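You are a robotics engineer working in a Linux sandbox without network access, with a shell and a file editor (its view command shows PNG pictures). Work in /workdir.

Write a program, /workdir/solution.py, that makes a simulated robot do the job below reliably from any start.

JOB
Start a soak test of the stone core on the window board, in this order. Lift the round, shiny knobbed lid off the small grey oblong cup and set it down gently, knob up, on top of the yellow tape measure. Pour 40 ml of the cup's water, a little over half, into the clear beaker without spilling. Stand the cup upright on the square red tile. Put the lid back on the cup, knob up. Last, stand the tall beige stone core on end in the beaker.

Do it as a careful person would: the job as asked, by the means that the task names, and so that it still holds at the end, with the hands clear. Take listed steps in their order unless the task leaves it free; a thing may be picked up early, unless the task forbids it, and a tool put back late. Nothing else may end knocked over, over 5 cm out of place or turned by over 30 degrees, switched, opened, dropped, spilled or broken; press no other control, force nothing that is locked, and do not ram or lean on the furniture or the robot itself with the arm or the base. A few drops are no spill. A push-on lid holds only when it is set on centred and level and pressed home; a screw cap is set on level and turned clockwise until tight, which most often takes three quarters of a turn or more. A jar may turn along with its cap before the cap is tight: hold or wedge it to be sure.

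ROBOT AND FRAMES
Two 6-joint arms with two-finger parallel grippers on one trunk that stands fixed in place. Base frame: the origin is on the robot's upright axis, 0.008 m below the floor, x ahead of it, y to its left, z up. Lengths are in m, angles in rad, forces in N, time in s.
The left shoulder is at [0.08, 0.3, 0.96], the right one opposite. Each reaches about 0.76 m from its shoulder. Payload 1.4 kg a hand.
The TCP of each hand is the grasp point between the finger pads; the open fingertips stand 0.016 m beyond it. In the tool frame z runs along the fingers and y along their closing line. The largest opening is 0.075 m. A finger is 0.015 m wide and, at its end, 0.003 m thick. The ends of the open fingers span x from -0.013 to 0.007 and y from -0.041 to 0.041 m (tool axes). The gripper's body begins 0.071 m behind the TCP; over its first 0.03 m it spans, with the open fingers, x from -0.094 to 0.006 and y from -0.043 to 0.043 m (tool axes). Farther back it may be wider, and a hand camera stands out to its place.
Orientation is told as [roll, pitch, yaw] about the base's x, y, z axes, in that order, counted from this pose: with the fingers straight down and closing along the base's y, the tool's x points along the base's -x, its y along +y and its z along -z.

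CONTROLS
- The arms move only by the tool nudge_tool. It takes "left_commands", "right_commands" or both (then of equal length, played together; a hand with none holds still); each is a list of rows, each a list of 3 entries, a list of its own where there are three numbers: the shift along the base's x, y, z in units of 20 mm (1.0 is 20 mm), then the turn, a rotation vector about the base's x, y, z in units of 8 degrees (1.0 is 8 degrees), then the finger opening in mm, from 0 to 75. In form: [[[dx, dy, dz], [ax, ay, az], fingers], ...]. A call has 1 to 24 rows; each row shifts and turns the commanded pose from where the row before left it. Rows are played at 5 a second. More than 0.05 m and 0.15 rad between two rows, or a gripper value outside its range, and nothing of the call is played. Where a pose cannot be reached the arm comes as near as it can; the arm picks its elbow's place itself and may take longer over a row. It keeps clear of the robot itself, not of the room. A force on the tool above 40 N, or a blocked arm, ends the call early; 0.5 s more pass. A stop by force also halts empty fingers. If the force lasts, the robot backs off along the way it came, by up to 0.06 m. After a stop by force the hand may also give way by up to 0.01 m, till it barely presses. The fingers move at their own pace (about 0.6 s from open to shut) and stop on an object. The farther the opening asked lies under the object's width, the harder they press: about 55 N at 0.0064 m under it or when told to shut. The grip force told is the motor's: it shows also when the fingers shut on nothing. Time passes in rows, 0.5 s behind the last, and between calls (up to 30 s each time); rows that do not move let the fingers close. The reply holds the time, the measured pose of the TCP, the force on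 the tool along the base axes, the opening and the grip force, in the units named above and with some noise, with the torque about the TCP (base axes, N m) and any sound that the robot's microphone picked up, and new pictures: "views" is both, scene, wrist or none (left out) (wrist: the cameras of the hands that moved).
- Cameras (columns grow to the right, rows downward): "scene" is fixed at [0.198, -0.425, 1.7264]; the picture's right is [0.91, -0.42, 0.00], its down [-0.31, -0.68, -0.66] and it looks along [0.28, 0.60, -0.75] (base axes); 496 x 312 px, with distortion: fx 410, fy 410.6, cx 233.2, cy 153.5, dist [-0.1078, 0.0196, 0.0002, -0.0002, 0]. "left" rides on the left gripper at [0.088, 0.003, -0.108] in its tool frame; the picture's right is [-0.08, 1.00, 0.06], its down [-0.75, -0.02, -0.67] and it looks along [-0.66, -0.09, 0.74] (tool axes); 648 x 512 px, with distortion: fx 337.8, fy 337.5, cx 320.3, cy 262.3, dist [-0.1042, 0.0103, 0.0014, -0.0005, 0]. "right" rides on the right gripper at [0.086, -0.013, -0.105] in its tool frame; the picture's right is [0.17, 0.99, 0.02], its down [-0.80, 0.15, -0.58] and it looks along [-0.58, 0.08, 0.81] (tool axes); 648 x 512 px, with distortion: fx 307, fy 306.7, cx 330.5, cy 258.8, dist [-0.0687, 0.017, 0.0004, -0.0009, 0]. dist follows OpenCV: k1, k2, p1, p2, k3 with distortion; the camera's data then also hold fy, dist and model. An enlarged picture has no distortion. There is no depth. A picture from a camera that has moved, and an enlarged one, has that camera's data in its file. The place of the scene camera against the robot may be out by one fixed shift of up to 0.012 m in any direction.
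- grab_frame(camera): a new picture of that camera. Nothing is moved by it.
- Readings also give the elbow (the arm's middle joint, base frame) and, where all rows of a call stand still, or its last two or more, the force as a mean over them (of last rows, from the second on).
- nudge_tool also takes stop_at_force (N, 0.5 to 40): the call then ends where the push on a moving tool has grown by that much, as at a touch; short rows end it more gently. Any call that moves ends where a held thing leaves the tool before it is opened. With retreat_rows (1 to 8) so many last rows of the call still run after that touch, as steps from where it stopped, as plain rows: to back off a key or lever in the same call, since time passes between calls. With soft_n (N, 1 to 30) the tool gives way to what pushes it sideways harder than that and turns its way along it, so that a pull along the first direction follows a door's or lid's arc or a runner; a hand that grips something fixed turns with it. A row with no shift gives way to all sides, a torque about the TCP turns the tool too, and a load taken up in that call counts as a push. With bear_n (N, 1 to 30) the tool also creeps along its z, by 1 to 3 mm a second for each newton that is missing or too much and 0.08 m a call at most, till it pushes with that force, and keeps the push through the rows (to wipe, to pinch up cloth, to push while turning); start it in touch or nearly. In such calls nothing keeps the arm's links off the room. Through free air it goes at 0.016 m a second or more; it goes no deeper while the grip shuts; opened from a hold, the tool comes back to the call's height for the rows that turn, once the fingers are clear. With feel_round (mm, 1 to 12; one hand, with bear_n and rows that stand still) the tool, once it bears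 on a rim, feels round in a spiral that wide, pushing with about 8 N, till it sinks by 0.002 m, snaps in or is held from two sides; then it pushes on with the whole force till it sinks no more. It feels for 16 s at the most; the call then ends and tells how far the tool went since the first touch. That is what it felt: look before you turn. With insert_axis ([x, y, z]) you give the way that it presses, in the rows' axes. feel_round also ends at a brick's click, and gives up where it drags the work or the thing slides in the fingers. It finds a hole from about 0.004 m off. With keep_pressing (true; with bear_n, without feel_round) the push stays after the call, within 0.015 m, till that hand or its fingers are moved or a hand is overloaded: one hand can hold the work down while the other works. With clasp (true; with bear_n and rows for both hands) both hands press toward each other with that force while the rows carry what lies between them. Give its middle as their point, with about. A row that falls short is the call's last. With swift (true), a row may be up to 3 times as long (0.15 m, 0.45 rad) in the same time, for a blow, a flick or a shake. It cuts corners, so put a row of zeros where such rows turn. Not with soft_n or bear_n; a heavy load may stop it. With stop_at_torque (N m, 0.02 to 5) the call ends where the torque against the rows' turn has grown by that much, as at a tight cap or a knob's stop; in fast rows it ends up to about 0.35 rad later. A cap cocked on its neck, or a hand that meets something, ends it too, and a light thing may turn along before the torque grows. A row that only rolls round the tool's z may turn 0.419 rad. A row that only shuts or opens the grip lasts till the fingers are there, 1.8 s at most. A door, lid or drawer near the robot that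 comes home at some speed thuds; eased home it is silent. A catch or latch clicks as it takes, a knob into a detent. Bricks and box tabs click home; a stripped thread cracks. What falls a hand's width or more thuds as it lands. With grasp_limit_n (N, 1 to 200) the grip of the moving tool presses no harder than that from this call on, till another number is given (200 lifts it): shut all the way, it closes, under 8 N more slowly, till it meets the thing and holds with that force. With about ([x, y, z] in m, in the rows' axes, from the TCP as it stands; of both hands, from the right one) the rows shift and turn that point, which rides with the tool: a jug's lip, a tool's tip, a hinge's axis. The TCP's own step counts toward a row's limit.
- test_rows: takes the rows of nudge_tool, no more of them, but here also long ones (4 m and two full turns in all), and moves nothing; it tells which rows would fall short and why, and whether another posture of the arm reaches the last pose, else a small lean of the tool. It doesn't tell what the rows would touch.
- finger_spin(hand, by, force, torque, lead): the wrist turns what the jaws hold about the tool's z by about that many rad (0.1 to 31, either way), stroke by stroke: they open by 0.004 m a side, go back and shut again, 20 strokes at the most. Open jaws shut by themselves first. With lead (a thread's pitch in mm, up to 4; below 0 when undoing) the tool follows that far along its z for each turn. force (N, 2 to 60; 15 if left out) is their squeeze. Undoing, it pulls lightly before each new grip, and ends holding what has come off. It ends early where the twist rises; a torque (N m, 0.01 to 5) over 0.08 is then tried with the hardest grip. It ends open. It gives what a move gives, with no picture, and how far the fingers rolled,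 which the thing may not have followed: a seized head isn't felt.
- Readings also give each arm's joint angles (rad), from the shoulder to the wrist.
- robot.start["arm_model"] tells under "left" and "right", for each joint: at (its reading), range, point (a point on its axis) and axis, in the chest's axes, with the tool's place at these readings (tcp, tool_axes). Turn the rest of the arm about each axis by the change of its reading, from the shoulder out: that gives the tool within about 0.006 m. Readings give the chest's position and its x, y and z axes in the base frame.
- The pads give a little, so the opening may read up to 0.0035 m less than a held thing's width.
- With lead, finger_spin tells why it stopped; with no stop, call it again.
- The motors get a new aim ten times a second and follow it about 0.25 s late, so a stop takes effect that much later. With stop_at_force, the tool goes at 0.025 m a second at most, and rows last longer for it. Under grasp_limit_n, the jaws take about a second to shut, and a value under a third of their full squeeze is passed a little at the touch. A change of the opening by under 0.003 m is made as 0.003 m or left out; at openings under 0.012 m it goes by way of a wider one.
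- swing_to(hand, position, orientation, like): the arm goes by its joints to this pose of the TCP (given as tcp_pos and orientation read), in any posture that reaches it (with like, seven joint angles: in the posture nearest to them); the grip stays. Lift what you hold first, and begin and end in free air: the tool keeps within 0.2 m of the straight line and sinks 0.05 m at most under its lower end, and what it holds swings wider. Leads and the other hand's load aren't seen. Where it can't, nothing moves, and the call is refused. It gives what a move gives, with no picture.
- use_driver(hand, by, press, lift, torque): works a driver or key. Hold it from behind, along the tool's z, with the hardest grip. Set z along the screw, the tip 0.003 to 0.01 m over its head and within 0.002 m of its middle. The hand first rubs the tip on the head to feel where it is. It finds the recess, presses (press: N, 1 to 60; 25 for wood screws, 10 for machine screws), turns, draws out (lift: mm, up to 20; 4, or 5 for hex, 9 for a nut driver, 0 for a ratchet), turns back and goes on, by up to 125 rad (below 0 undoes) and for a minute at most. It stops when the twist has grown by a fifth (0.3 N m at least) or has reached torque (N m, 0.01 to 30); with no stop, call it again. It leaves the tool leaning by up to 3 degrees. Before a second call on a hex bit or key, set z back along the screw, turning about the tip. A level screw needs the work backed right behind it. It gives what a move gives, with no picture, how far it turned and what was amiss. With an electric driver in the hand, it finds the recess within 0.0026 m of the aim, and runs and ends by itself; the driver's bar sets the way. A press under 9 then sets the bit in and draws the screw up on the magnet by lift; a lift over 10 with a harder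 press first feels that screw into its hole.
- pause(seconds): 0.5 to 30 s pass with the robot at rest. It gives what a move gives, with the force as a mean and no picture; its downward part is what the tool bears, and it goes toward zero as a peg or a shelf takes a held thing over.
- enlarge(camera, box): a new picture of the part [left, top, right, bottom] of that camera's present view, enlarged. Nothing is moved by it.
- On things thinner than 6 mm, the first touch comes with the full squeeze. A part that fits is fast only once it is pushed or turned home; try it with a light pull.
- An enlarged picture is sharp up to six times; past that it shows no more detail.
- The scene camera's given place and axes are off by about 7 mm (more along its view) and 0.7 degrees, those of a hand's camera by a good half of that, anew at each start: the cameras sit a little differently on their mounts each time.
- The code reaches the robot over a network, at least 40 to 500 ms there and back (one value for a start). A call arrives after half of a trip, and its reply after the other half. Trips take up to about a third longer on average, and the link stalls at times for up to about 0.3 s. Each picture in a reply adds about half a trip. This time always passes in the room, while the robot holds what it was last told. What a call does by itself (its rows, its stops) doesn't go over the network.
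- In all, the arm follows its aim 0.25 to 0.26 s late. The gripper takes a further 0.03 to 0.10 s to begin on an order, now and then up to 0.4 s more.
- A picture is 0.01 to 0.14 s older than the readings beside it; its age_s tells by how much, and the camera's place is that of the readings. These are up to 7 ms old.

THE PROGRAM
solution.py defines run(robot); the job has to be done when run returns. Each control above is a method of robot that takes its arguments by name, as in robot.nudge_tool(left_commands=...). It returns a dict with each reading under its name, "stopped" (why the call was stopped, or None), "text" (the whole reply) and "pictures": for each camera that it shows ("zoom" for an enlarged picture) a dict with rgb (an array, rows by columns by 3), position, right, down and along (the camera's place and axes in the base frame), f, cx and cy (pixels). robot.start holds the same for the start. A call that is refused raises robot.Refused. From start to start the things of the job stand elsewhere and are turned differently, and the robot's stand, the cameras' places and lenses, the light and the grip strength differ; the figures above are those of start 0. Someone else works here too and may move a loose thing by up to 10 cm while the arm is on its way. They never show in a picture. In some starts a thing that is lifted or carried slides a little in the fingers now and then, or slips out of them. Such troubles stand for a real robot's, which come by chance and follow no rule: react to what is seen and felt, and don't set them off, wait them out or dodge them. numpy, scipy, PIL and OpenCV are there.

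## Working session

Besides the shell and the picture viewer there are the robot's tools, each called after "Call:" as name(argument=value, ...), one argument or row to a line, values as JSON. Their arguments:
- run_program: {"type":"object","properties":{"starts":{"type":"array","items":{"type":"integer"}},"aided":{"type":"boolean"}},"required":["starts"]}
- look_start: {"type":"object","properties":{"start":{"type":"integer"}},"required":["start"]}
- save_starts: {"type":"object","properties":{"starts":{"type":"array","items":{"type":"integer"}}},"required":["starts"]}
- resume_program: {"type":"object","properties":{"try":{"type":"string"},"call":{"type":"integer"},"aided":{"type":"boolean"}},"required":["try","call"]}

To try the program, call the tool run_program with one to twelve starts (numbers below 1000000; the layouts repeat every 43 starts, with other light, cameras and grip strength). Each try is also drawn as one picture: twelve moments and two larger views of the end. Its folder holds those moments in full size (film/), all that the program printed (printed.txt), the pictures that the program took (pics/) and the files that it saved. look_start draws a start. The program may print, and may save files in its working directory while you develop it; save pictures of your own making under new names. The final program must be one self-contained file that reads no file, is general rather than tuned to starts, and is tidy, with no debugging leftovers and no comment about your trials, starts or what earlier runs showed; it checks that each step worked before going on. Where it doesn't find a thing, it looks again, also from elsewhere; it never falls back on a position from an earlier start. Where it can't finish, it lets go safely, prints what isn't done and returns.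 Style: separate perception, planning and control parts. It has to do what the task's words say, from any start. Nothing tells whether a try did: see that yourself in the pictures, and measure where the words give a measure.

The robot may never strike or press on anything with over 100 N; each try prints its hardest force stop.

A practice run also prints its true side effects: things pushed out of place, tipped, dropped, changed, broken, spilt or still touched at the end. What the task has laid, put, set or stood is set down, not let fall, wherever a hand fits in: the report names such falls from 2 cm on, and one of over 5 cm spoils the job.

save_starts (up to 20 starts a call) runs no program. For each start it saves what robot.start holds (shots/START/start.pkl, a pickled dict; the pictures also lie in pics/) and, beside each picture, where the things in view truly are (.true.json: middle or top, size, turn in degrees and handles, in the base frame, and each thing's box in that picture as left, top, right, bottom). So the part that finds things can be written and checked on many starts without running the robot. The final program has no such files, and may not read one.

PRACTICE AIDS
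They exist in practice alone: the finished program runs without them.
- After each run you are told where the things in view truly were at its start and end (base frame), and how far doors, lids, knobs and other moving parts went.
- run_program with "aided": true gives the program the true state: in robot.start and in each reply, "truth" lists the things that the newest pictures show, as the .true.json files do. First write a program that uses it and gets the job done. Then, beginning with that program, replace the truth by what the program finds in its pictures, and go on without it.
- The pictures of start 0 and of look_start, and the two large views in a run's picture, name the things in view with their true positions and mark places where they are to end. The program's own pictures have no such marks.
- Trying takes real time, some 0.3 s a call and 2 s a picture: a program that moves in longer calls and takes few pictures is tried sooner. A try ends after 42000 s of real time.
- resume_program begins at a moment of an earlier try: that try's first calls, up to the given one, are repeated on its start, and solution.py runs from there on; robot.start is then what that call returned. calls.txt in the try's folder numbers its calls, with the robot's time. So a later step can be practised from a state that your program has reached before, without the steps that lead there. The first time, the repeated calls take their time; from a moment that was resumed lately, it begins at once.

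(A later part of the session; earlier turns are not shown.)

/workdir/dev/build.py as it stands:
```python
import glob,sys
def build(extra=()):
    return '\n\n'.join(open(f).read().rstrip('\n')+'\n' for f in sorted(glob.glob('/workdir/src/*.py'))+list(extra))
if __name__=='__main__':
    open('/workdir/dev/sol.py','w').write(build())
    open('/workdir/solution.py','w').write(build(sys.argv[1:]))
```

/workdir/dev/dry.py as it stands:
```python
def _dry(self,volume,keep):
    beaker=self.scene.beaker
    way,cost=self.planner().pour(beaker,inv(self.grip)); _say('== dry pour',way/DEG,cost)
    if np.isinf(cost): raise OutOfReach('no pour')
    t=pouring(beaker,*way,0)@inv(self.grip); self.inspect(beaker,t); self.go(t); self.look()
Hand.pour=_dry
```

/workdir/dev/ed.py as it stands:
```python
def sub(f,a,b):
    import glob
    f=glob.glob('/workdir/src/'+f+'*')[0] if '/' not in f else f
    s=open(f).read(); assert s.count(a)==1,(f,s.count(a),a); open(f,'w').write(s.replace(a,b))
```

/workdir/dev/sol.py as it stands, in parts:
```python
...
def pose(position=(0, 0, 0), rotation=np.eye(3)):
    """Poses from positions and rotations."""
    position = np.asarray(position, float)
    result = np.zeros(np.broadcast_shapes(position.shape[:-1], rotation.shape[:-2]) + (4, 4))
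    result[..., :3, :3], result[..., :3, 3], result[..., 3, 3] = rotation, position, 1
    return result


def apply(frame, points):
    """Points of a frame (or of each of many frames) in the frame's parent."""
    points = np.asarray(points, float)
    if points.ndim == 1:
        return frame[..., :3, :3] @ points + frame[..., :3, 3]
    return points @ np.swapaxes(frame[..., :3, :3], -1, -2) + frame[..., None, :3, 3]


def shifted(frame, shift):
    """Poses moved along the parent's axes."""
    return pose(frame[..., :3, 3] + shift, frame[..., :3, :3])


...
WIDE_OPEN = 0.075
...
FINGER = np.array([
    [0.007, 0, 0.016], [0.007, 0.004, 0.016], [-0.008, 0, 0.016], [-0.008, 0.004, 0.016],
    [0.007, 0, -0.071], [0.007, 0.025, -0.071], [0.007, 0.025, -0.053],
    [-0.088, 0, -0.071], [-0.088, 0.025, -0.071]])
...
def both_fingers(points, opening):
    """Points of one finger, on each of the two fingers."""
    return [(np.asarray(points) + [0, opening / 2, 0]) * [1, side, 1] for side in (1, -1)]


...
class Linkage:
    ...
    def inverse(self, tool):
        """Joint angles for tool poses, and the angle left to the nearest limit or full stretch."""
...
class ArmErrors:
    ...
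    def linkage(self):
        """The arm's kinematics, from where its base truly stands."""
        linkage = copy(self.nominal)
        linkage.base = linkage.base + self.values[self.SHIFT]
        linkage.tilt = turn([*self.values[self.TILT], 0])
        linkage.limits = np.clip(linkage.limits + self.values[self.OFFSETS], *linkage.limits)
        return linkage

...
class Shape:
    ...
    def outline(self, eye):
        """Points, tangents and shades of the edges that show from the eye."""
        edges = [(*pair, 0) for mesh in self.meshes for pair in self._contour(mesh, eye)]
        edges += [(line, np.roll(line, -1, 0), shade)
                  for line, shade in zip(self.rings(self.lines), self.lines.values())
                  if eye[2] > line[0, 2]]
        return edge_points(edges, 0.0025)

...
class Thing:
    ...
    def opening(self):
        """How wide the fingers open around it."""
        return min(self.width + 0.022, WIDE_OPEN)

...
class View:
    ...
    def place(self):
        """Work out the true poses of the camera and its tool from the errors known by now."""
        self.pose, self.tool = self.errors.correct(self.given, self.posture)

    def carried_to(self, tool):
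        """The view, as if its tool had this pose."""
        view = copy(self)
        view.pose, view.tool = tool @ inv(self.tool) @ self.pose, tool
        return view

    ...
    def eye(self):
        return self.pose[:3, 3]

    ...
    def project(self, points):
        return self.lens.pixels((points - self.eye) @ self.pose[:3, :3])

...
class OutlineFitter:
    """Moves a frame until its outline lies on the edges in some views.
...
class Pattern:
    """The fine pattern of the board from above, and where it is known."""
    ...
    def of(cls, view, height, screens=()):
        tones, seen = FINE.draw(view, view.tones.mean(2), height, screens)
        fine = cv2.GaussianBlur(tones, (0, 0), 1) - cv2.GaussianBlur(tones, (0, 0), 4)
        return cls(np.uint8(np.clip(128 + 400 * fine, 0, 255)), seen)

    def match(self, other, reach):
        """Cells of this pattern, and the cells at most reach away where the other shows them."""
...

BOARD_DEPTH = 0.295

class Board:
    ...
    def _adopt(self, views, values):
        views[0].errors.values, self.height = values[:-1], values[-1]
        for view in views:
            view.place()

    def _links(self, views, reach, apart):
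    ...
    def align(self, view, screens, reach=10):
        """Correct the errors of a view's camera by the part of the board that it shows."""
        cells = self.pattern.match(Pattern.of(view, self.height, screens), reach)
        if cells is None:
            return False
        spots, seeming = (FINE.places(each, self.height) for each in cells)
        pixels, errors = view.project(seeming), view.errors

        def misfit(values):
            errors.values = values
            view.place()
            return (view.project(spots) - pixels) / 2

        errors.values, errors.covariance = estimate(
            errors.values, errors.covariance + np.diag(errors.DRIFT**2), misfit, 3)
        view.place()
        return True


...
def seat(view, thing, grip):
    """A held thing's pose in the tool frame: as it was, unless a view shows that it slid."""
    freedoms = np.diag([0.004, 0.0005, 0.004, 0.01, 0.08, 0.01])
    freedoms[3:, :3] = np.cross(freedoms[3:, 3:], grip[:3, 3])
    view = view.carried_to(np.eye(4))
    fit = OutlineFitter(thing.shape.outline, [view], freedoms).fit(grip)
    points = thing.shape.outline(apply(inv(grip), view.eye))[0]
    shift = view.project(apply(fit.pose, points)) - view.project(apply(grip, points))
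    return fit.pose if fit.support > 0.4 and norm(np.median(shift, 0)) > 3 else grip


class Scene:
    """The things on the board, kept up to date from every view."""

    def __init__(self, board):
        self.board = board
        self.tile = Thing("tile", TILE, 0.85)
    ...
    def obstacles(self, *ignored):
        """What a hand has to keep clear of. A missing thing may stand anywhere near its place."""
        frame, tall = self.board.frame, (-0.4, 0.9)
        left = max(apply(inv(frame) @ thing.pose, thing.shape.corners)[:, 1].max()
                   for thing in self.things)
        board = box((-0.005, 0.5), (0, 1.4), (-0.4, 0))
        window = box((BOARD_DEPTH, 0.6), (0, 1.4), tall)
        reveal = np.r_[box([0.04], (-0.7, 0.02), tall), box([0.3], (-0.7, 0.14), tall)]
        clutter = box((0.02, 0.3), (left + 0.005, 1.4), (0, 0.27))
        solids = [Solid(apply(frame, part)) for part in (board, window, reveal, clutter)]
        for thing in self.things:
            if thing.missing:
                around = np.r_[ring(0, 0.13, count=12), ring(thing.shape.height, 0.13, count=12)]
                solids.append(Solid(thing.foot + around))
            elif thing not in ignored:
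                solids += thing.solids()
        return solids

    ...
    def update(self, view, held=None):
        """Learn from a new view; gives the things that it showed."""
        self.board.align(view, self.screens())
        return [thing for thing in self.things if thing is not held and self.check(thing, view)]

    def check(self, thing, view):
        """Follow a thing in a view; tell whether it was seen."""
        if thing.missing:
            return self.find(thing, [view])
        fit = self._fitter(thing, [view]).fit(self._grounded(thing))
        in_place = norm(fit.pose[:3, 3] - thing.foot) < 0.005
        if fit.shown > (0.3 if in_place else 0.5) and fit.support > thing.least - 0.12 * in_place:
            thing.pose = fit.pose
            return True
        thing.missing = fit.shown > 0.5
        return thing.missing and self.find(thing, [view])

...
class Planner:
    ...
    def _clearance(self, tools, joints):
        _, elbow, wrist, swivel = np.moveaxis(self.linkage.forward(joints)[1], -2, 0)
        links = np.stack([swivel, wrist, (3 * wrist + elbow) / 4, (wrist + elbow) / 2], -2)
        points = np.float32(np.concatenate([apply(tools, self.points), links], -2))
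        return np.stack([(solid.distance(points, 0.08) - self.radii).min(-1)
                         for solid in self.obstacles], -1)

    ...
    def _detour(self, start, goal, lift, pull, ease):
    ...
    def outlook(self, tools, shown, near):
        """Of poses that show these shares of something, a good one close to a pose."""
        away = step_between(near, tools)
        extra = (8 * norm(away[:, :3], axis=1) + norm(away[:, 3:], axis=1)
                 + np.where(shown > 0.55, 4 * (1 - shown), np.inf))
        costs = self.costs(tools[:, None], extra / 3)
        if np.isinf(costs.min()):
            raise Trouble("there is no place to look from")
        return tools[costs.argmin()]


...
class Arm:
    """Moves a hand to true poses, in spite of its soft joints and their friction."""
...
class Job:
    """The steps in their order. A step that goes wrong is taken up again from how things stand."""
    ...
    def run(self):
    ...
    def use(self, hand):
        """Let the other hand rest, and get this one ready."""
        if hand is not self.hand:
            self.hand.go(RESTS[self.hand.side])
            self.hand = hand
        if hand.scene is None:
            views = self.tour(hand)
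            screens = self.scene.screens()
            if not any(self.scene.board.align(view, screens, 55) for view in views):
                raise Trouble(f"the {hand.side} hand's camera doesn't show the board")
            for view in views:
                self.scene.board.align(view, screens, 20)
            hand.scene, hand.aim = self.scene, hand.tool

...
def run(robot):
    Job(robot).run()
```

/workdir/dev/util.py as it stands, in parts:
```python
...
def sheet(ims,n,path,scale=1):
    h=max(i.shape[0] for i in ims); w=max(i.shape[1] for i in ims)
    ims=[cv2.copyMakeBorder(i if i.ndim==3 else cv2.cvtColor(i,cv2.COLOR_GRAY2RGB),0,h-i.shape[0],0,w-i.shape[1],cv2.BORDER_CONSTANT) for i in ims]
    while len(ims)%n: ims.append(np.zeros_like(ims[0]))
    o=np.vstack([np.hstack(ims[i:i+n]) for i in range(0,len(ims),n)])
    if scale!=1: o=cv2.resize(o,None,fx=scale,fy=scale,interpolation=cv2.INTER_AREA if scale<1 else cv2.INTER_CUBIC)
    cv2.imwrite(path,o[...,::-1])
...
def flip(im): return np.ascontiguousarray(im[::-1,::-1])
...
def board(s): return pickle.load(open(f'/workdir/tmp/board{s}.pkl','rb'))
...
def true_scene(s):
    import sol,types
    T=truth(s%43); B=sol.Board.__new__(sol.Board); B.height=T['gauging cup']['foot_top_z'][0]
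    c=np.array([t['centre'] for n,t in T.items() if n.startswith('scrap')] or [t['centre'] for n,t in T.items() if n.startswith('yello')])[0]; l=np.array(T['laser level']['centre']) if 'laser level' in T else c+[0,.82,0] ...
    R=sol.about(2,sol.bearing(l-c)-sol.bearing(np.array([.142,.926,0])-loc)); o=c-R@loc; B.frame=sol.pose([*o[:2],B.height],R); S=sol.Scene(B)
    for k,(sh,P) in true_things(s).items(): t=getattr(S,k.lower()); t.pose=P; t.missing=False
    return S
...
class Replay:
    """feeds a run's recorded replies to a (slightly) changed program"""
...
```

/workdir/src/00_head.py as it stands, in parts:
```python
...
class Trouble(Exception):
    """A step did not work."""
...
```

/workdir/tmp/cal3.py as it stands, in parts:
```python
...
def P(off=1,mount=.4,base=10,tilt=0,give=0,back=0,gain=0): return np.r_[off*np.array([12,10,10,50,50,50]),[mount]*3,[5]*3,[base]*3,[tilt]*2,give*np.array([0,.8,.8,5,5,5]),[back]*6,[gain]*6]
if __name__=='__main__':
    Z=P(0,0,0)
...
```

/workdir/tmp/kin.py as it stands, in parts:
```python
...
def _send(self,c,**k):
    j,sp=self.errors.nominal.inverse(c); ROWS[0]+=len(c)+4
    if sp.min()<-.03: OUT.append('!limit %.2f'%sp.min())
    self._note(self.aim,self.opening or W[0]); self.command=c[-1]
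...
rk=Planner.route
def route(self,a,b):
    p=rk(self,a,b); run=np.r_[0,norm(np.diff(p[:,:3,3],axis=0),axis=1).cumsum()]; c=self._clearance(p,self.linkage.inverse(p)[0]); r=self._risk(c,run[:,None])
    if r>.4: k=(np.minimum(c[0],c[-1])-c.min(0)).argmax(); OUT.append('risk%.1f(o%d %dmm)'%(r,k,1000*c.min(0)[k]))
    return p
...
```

View /workdir/tmp/a.png

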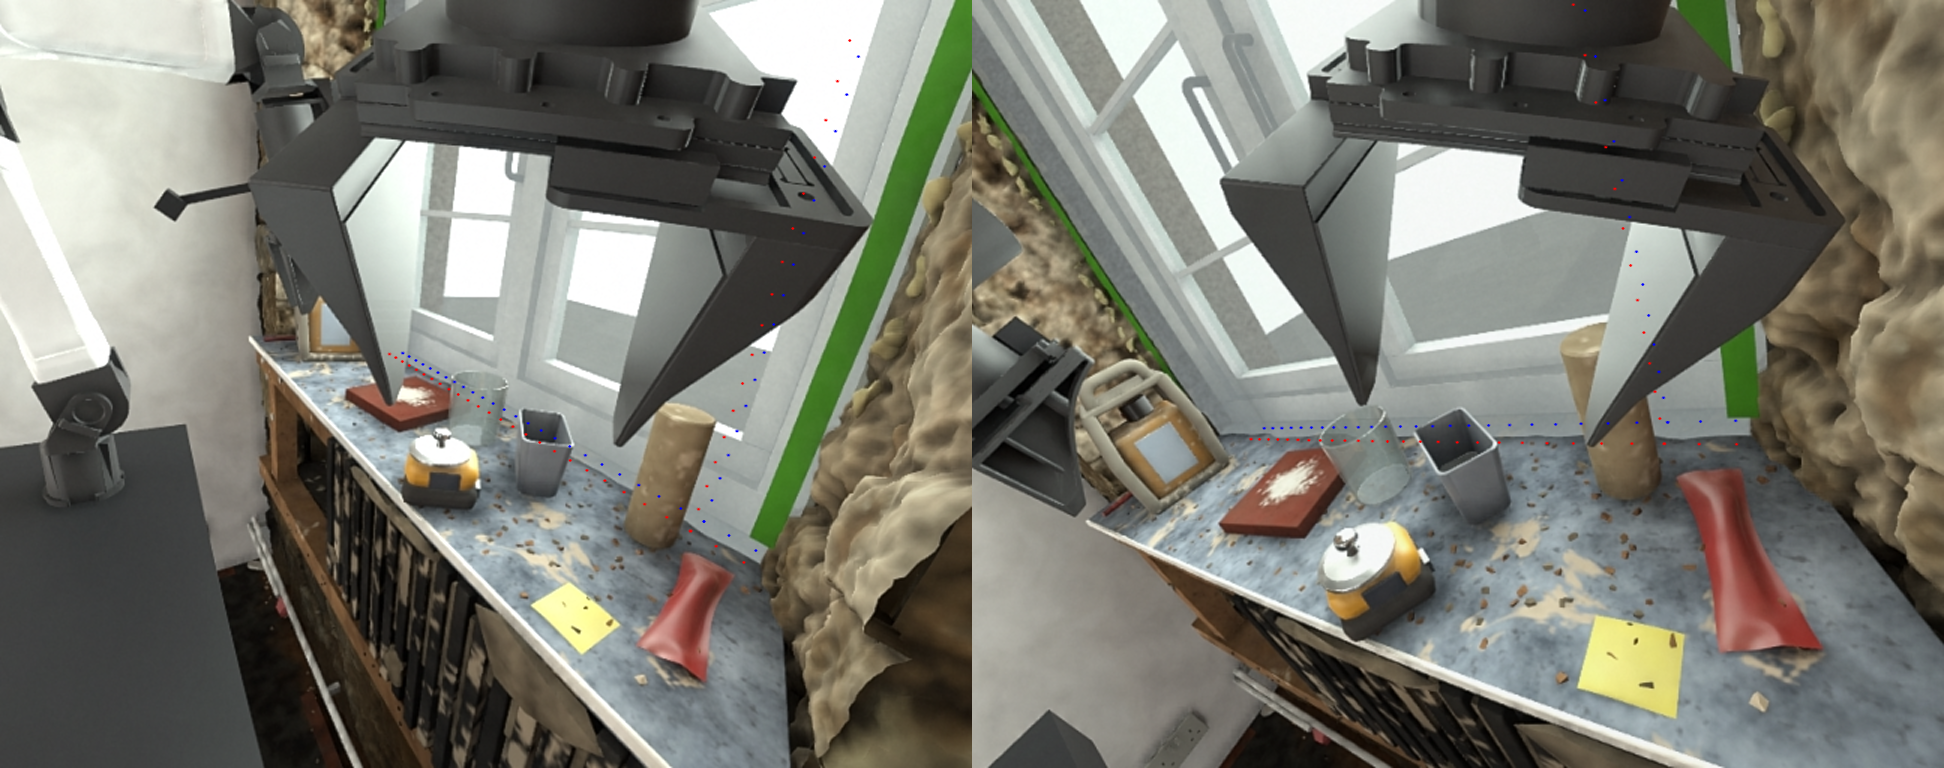

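```bash
cd /workdir && cat > tmp/r7.py <<'E'
import sys; sys.path.insert(0,'/workdir/dev')
from util import *; import sol; from sol import *
def _say(*a): pass
sol.print=_say
exec(open('dev/dry.py').read())
sd=Arm._send
def send(self,*a,**k):
    try: sd(self,*a,**k)
    finally:
        if J.scene:
            P=apply(inv(J.scene.board.frame)@self.tool,np.vstack(both_fingers(FINGER,self.posture.opening))); p=P[P[:,0].argmax()]
            if p[0]>.245: print(s,R.n,p.round(3),(1000*(self.tool-self.aim)[:3,3]).round(1))
Arm._send=send
for s in eval(sys.argv[1]):
    R=Replay(11,s); J=Job(R)
    try: J.run()
    except StopIteration: pass
E
export OMP_NUM_THREADS=1; python3 tmp/r7.py [2,9] & python3 tmp/r7.py [27]; wait; python3 - <<'E'
import sys; sys.path.insert(0,'/workdir/dev')
from util import *; from sol import *
M={}
for s in range(33):
    S=true_scene(s)
    for t in S.things: M.setdefault(t.name,[]).append(apply(inv(S.board.frame)@t.pose,t.shape.corners)[:,0].max())
for k in M: print(k,np.sort(M[k])[::-1][:8].round(3))
E
```

```text
27 87 [0.249 0.205 0.133] [-0.7 -0.3  2.9]
27 89 [0.249 0.204 0.132] [-0.2 -1.2  2.8]
27 90 [0.25  0.206 0.129] [ 0.4  1.1 -0.9]
2 100 [0.256 0.311 0.128] [-2.3  1.3  1.4]
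2 102 [0.258 0.31  0.127] [-0.2  0.4  0.5]
2 103 [0.255 0.3   0.128] [-0.7 -0.1  1. ]
2 104 [0.257 0.301 0.127] [0.7 0.5 1. ]
2 105 [0.262 0.264 0.211] [0. 0. 0.]
2 106 [0.264 0.278 0.213] [ -7.9 -21.3   5.6]
2 112 [0.256 0.312 0.128] [-1.3  1.1  0.3]
2 114 [0.253 0.302 0.128] [-1.6  0.8  0.5]
2 115 [0.253 0.302 0.127] [-1.8  0.6 -0. ]
2 116 [0.254 0.303 0.148] [-0.8  1.7 -4.7]
9 86 [0.266 0.209 0.137] [-5.9  2.2  6.6]
9 88 [0.266 0.209 0.137] [-6.2  2.   7.7]
9 89 [0.267 0.209 0.136] [-5.6  1.1  6.2]
9 90 [0.267 0.209 0.135] [-4.8  1.3  5.7]
9 91 [0.268 0.209 0.135] [-4.1  1.2  5.1]
9 92 [0.268 0.209 0.134] [-3.7  1.3  4.7]
9 93 [0.265 0.2   0.138] [-3.2  0.8  8.4]
9 94 [0.268 0.201 0.133] [-0.4  1.7  3.8]
9 95 [0.267 0.197 0.136] [ -2.6  -0.4 -17.1]
lid [0.242 0.238 0.237 0.236 0.232 0.214 0.211 0.21 ]
cup [0.26  0.255 0.254 0.241 0.238 0.233 0.226 0.226]
tape measure [0.205 0.203 0.178 0.164 0.158 0.158 0.151 0.148]
core [0.264 0.259 0.259 0.258 0.254 0.254 0.254 0.251]
beaker [0.267 0.267 0.256 0.254 0.253 0.253 0.249 0.249]
tile [0.26  0.259 0.257 0.251 0.25  0.249 0.243 0.24 ]
```

```bash
cd /workdir
ls runs/006_start0/pics runs/005_start0/pics runs/004_start0/pics | tr '\n' ' '
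```

```text
runs/004_start0/pics: 000_left.json 000_left.png 000_right.json 000_right.png 000_scene.json 000_scene.png 003_right.json 003_right.png 005_zoom.json 005_zoom.png 007_left.json 007_left.png 009_left.json 009_left.png 010_right.json 010_right.png 013_left.json 013_left.png 014_right.json 014_right.png 015_zoom.json 015_zoom.png 016_zoom.json 016_zoom.png 017_left.json 017_left.png 018_left.json 018_left.png 021_left.json 021_left.png 022_zoom.json 022_zoom.png 023_left.json 023_left.png 025_left.json 025_left.png 026_left.json 026_left.png 027_right.json 027_right.png 030_left.json 030_left.png 032_right.json 032_right.png 034_left.json 034_left.png 036_right.json 036_right.png 037_right.json 037_right.png 038_zoom.json 038_zoom.png  runs/005_start0/pics: 039_zoom.json 039_zoom.png 040_right.json 040_right.png 041_zoom.json 041_zoom.png 042_left.json 042_left.png 044_left.json 044_left.png 045_zoom.json 045_zoom.png 046_left.json 046_left.png 048_zoom.json 048_zoom.png 049_left.json 049_left.png 050_zoom.json 050_zoom.png 051_left.json 051_left.png 053_zoom.json 053_zoom.png 054_left.json 054_left.png 055_zoom.json 055_zoom.png 056_left.json 056_left.png 058_zoom.json 058_zoom.png 059_left.json 059_left.png 060_zoom.json 060_zoom.png 061_left.json 061_left.png 063_zoom.json 063_zoom.png 064_left.json 064_left.png 065_zoom.json 065_zoom.png 066_zoom.json 066_zoom.png 067_zoom.json 067_zoom.png  runs/006_start0/pics: 069_zoom.json 069_zoom.png 072_zoom.json 072_zoom.png 075_zoom.json 075_zoom.png 077_left.json 077_left.png 081_zoom.json 081_zoom.png 082_zoom.json 082_zoom.png 083_zoom.json 083_zoom.png 086_right.json 086_right.png 087_zoom.json 087_zoom.png 089_left.json 089_left.png 091_zoom.json 091_zoom.png 
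```

```bash
cd /workdir && python3 - <<'E'
import sys; sys.path.insert(0,'/workdir/dev')
from util import *
ims=[flip(cv2.resize(cv2.imread('runs/006_start0/pics/'+n+'.png')[...,::-1],(600,480))) for n in '075_zoom 077_left 081_zoom 082_zoom 083_zoom 089_left'.split()]
sheet(ims,3,'tmp/a.png')
E
```

```text
(no output)
```

View /workdir/tmp/a.png

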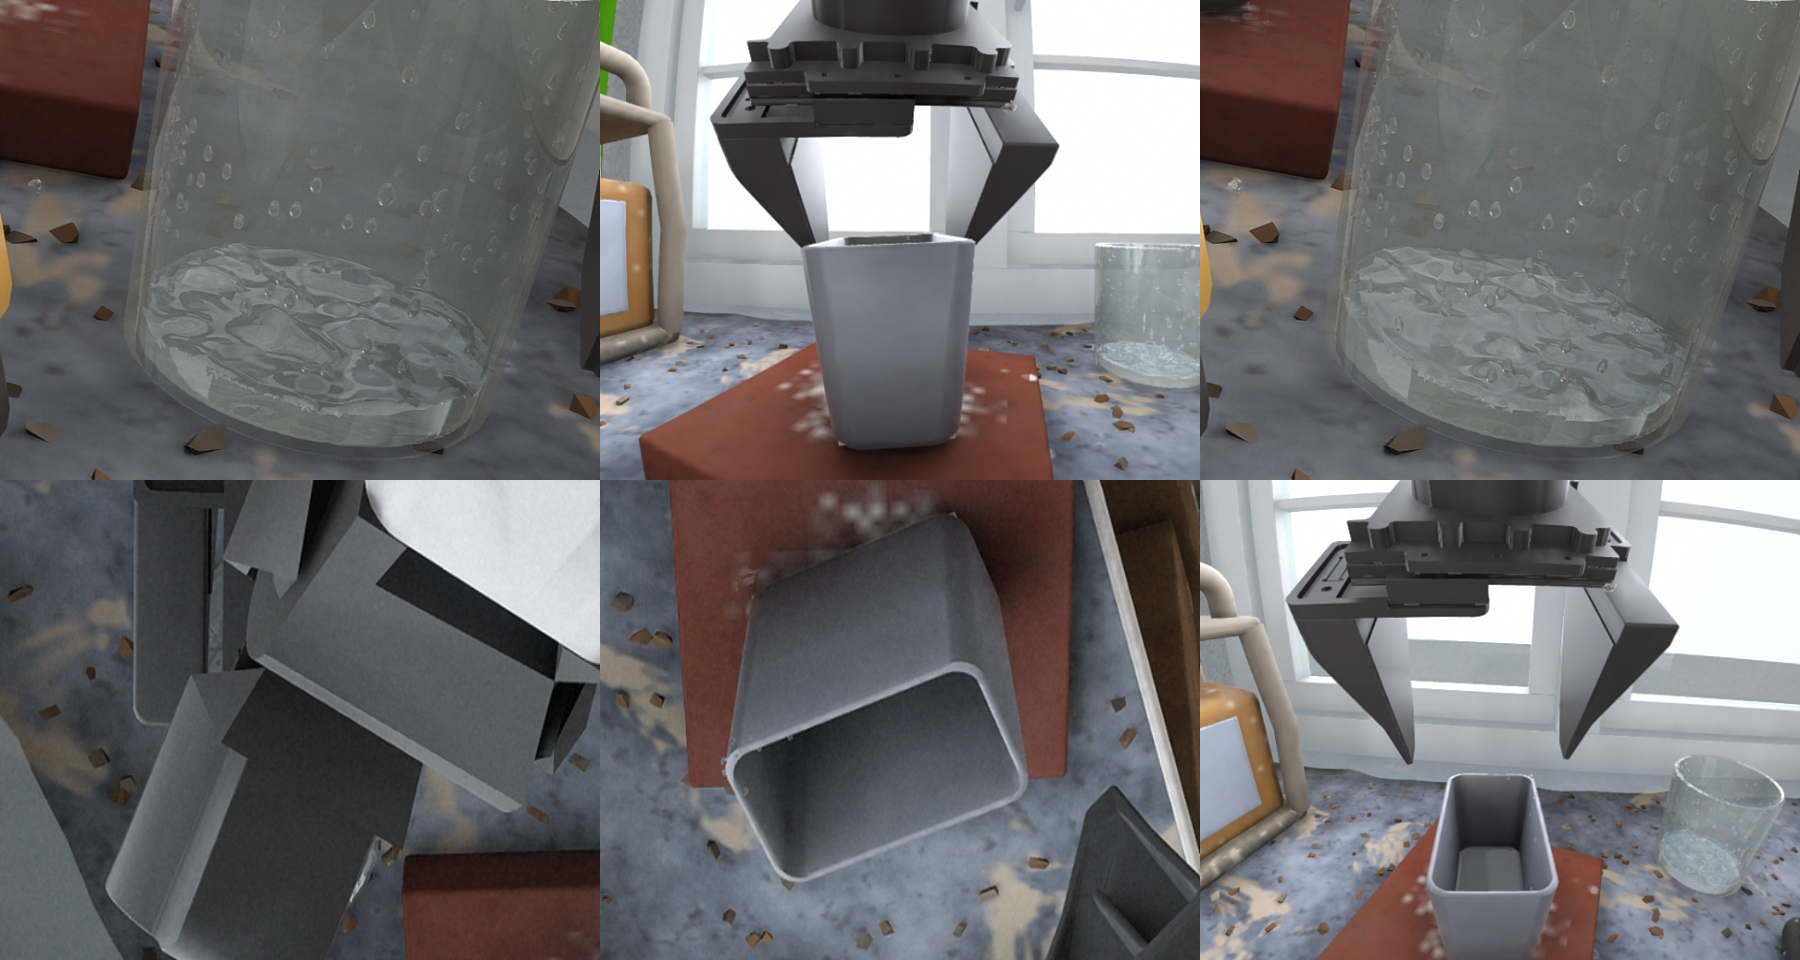

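```bash
cd /workdir && cat > tmp/e.py <<'E'
import sys; sys.path.insert(0,'/workdir/dev')
from ed import sub
sub('35','BOARD_DEPTH = 0.295','# From the front edge of the board to the dust sheet before the window.\nBOARD_DEPTH = 0.266')
sub('35','''        cells = self.pattern.match(Pattern.of(view, self.height, screens), reach)''','''        view.place()
        cells = self.pattern.match(Pattern.of(view, self.height, screens), reach)''')
sub('25','min(self.width + 0.022, WIDE_OPEN)','self.width + 0.014')
sub('40','''    """A held thing's pose in the tool frame: as it was, unless a view shows that it slid."""
    freedoms = np.diag([0.004, 0.0005, 0.004, 0.01, 0.08, 0.01])
    freedoms[3:, :3] = np.cross(freedoms[3:, 3:], grip[:3, 3])
    view = view.carried_to(np.eye(4))
    fit = OutlineFitter(thing.shape.outline, [view], freedoms).fit(grip)
    points = thing.shape.outline(apply(inv(grip), view.eye))[0]
    shift = view.project(apply(fit.pose, points)) - view.project(apply(grip, points))
    return fit.pose if fit.support > 0.4 and norm(np.median(shift, 0)) > 3 else grip
''','''    """A held thing's pose in the tool frame: as it was, unless a view shows that it slid.

    None if it doesn't show near there.
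    """
    view = view.carried_to(np.eye(4))
    points = thing.shape.outline(apply(inv(grip), view.eye))[0]
    for slide in (0.004, 0.012):
        freedoms = np.diag([slide, 0.0005, slide, 0.01, 15 * slide, 0.01])
        freedoms[3:, :3] = np.cross(freedoms[3:, 3:], grip[:3, 3])
        fit = OutlineFitter(thing.shape.outline, [view], freedoms).fit(grip)
        if fit.support > 0.5:
            shift = view.project(apply(fit.pose, points)) - view.project(apply(grip, points))
            return fit.pose if norm(np.median(shift, 0)) > 3 else grip
    return None
''')
sub('40','''        return [thing for thing in self.things if thing is not held and self.check(thing, view)]
''','''        seen = [thing for thing in self.things if thing is not held and self.check(thing, view)]
        off = self.lid.foot - self.tape.top
        if not self.lid.missing and self.lid is not held and abs(off[2]) < 0.002:
            # The tape measure hardly shows under the lid, which marks its place instead.
            self.tape.pose = shifted(self.tape.pose, off * (norm(off) > 0.025))
            self.tape.missing = False
        return seen
''')
sub('40','''        in_place = norm(fit.pose[:3, 3] - thing.foot) < 0.005
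        if fit.shown > (0.3 if in_place else 0.5) and fit.support > thing.least - 0.12 * in_place:
            thing.pose = fit.pose
            return True
''','''        in_place = norm(fit.pose[:3, 3] - thing.foot) < 0.007
        if fit.shown > (0.3 if in_place else 0.5) and fit.support > thing.least - 0.12 * in_place:
            if not in_place or fit.shown > (0.8 if thing is self.tape else 0.45):
                thing.pose = fit.pose
            return True
''')
sub('40','''        for thing in self.things:
            if thing.missing:
                around''','''        for thing in self.things:
            if thing.missing:
                around''')
sub('50','''        extra = (8 * norm(away[:, :3], axis=1) + norm(away[:, 3:], axis=1)
                 + np.where(shown > 0.55, 4 * (1 - shown), np.inf))
''','''        extra = (8 * norm(away[:, :3], axis=1) + norm(away[:, 3:], axis=1)
                 + np.interp(shown, [0.3, 0.6, 1], [15, 1.6, 0], left=np.inf))
''')
sub('90','''            if not any(self.scene.board.align(view, screens, 55) for view in views):
                raise Trouble(f"the {hand.side} hand's camera doesn't show the board")
            for view in views:
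                self.scene.board.align(view, screens, 20)
''','''            if not any(self.scene.board.align(view, screens, 80) for view in views):
                raise Trouble(f"the {hand.side} hand's camera doesn't show the board")
            for reach, view in product((25, 8), views):
                self.scene.board.align(view, screens, reach)
''')
E
python3 tmp/e.py && python3 dev/build.py dev/spy.py dev/dry.py && cat > tmp/kk.sh <<'E'
export OMP_NUM_THREADS=1; cd /workdir
python3 tmp/kin.py "list($1)[::2]" > tmp/k0.txt 2>&1 & python3 tmp/kin.py "list($1)[1::2]" > tmp/k1.txt 2>&1; wait
cat tmp/k0.txt tmp/k1.txt | sort -n | grep -v "^[0-9]* sim [0-9]*s cpu [0-9]*s \(([a-z ]*) \)\?L:lid L:cup L:lid L:core$" | cut -c1-${2:-170}
E
bash tmp/kk.sh "range(33)"
```

```text
0 sim 154s cpu 5s L:lid L:cup !limit -0.10 !limit -0.11 L:lid L:core
1 sim 200s cpu 6s L:lid R:cup L:cup L:lid L:core
3 sim 47s cpu 9s L:lid Trouble: no hand can bring the cup to its place Trouble: no hand can bring the cup to its place Trouble: no hand can bring the cup to its place Tro
5 sim 86s cpu 7s L:lid R:cup Trouble: there is no clear way for the hand Trouble: there is no clear way for the hand Trouble: there is no clear way for the hand Trouble: 
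6 sim 239s cpu 6s L:lid R:cup L:cup L:lid R:core L:core
8 sim 200s cpu 6s L:lid R:cup L:cup L:lid L:core
11 sim 242s cpu 6s L:lid R:cup L:cup L:lid R:core L:core
12 sim 160s cpu 4s L:lid L:cup L:lid L:core risk0.9(o12 11mm) risk1.0(o12 12mm)
13 sim 178s cpu 6s L:lid L:core risk0.7(o6 30mm) L:cup L:lid L:core
15 sim 195s cpu 6s L:lid R:cup L:cup L:lid L:core
17 sim 207s cpu 6s L:lid R:cup L:cup L:lid L:core Trouble: there is no clear way for the hand
23 sim 206s cpu 6s L:lid R:cup L:cup L:lid L:core
25 sim 201s cpu 6s L:lid R:cup L:cup L:lid L:core
28 sim 205s cpu 6s L:lid R:cup L:cup L:lid L:core
29 sim 193s cpu 4s R:lid L:cup L:lid R:core
32 sim 201s cpu 6s L:lid R:cup L:cup L:lid L:core
```

```bash
cd /workdir && cat > tmp/top.py <<'E'
import sys; sys.path.insert(0,'/workdir/dev')
from util import *; from sol import *
def top(S,label='',extra=()):
    im=np.full((420,760,3),255,np.uint8); px=lambda P:np.int32(np.c_[(.62-P[:,1])*800,(.68-P[:,0])*800])
    cv2.polylines(im,[px(apply(S.board.frame,[[0,0,0],[.04,.02,0],[.266,.125,0],[.266,1,0],[0,1,0]]))],True,(0,0,0))
    for t,c in zip(S.things,[(150,150,150),(0,0,0),(220,180,0),(150,100,50),(0,150,255),(255,0,0)]):
        cv2.polylines(im,[cv2.convexHull(px(apply(t.pose,t.shape.corners)))],True,c,2)
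    for P in extra:
        for p in px(P): cv2.circle(im,tuple(p.tolist()),1,(0,160,0),-1)
    for y in (.3,-.3): cv2.circle(im,tuple(px(np.array([[.16,y]]))[0].tolist()),4,(0,0,0),-1)
    cv2.putText(im,str(label),(5,25),0,.8,(0,0,0),2); return im
if __name__=='__main__': sheet([top(true_scene(s),s) for s in eval(sys.argv[1])],3,'tmp/a.png',.7)
E
python3 tmp/top.py "[0,3,5,17,14,29]"; cat >> tmp/kin.py <<'E'
E
python3 - <<'E'
s=open('/workdir/tmp/kin.py').read()
s=s.replace("""    p=rk(self,a,b); run=""","""    try: p=rk(self,a,b)
    except Trouble:
        pickle.dump((self,a,b),open('/workdir/tmp/route.pkl','wb')); raise
    run=""").replace("OUT.append('!limit %.2f'%sp.min())","OUT.append('!limit %.2f %s %s'%(sp.min(),'/'.join(f.name for f in __import__('traceback').extract_stack()[-6:-2]),j[sp.argmin()].round(2)))")
open('/workdir/tmp/kin.py','w').write(s)
E
export OMP_NUM_THREADS=1; python3 tmp/kin.py "[0,5]" | cut -c1-300; python3 - <<'E'
import sys; sys.path.insert(0,'/workdir/dev')
from util import *; from sol import *
np.set_printoptions(precision=3,suppress=True,linewidth=200)
P,a,b=pickle.load(open('tmp/route.pkl','rb')); print(a[:3,3],b[:3,3],P.linkage.inverse(np.array([a,b])),P.linkage.limits)
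for how in product((-1,0.03,0.1,0.15),(0,.12,1),(0,.7)):
    p=P._detour(a,b,*how); j,sp=P.linkage.inverse(p); c=P._clearance(p,j); k=(c.min(0)-np.minimum(c[0],c[-1])).argmin(); print(how,sp.min().round(3),sp.argmin(),k,c[:,k].argmin(),c[[0,-1],k],c[:,k].min().round(3))
E
```

```text
0 sim 154s cpu 4s L:lid L:cup !limit -0.10 dose/bring/pour/follow [-0.46  0.82  0.33  1.5  -0.04 -0.79] !limit -0.11 dose/bring/pour/follow [-0.48  0.82  0.33  1.5  -0.08 -0.74] L:lid L:core
5 sim 86s cpu 7s L:lid R:cup Trouble: there is no clear way for the hand Trouble: there is no clear way for the hand Trouble: there is no clear way for the hand Trouble: there is no clear way for the hand Trouble: there is no clear way for the hand Trouble: there is no clear way for the hand NOT don
[ 0.278 -0.063  1.128] [ 0.2  -0.46  1.  ] (array([[ 0.962,  0.079,  1.165,  1.492,  0.447,  0.789],
       [-0.851, -0.249,  1.948,  1.233, -0.01 , -0.047]]), array([0.044, 0.302])) [[-2.583 -1.536  0.035 -1.536 -1.536 -2.059]
 [ 3.019  2.059  3.054  1.536  1.536  2.059]]
(-1, 0, 0) 0.044 8 2 22 [0.04  0.037] -0.048
(-1, 0, 0.7) 0.044 0 2 18 [0.04  0.037] -0.045
(-1, 0.12, 0) -0.055 7 2 23 [0.04  0.037] -0.003
(-1, 0.12, 0.7) 0.044 0 2 23 [0.04  0.037] 0.003
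(-1, 1, 0) -0.055 7 2 23 [0.04  0.037] -0.003
(-1, 1, 0.7) 0.044 0 2 23 [0.04  0.037] 0.003
(0.03, 0, 0) -0.371 31 2 22 [0.04  0.037] -0.048
(0.03, 0, 0.7) -0.371 31 2 18 [0.04  0.037] -0.045
(0.03, 0.12, 0) -0.37 31 2 23 [0.04  0.037] -0.003
(0.03, 0.12, 0.7) -0.37 31 2 23 [0.04  0.037] 0.003
(0.03, 1, 0) -0.37 31 2 23 [0.04  0.037] -0.003
(0.03, 1, 0.7) -0.37 31 2 23 [0.04  0.037] 0.003
(0.1, 0, 0) -0.809 31 2 22 [0.04  0.037] -0.048
(0.1, 0, 0.7) -0.808 31 2 18 [0.04  0.037] -0.045
(0.1, 0.12, 0) -0.813 31 2 23 [0.04  0.037] -0.003
(0.1, 0.12, 0.7) -0.813 31 2 23 [0.04  0.037] 0.003
(0.1, 1, 0) -0.813 31 2 23 [0.04  0.037] -0.003
(0.1, 1, 0.7) -0.813 31 2 23 [0.04  0.037] 0.003
(0.15, 0, 0) -0.837 31 2 22 [0.04  0.037] -0.048
(0.15, 0, 0.7) -0.837 31 2 18 [0.04  0.037] -0.045
(0.15, 0.12, 0) -0.842 31 2 23 [0.04  0.037] -0.003
(0.15, 0.12, 0.7) -0.841 31 2 23 [0.04  0.037] 0.003
(0.15, 1, 0) -0.842 31 2 23 [0.04  0.037] -0.003
(0.15, 1, 0.7) -0.841 31 2 23 [0.04  0.037] 0.003
```

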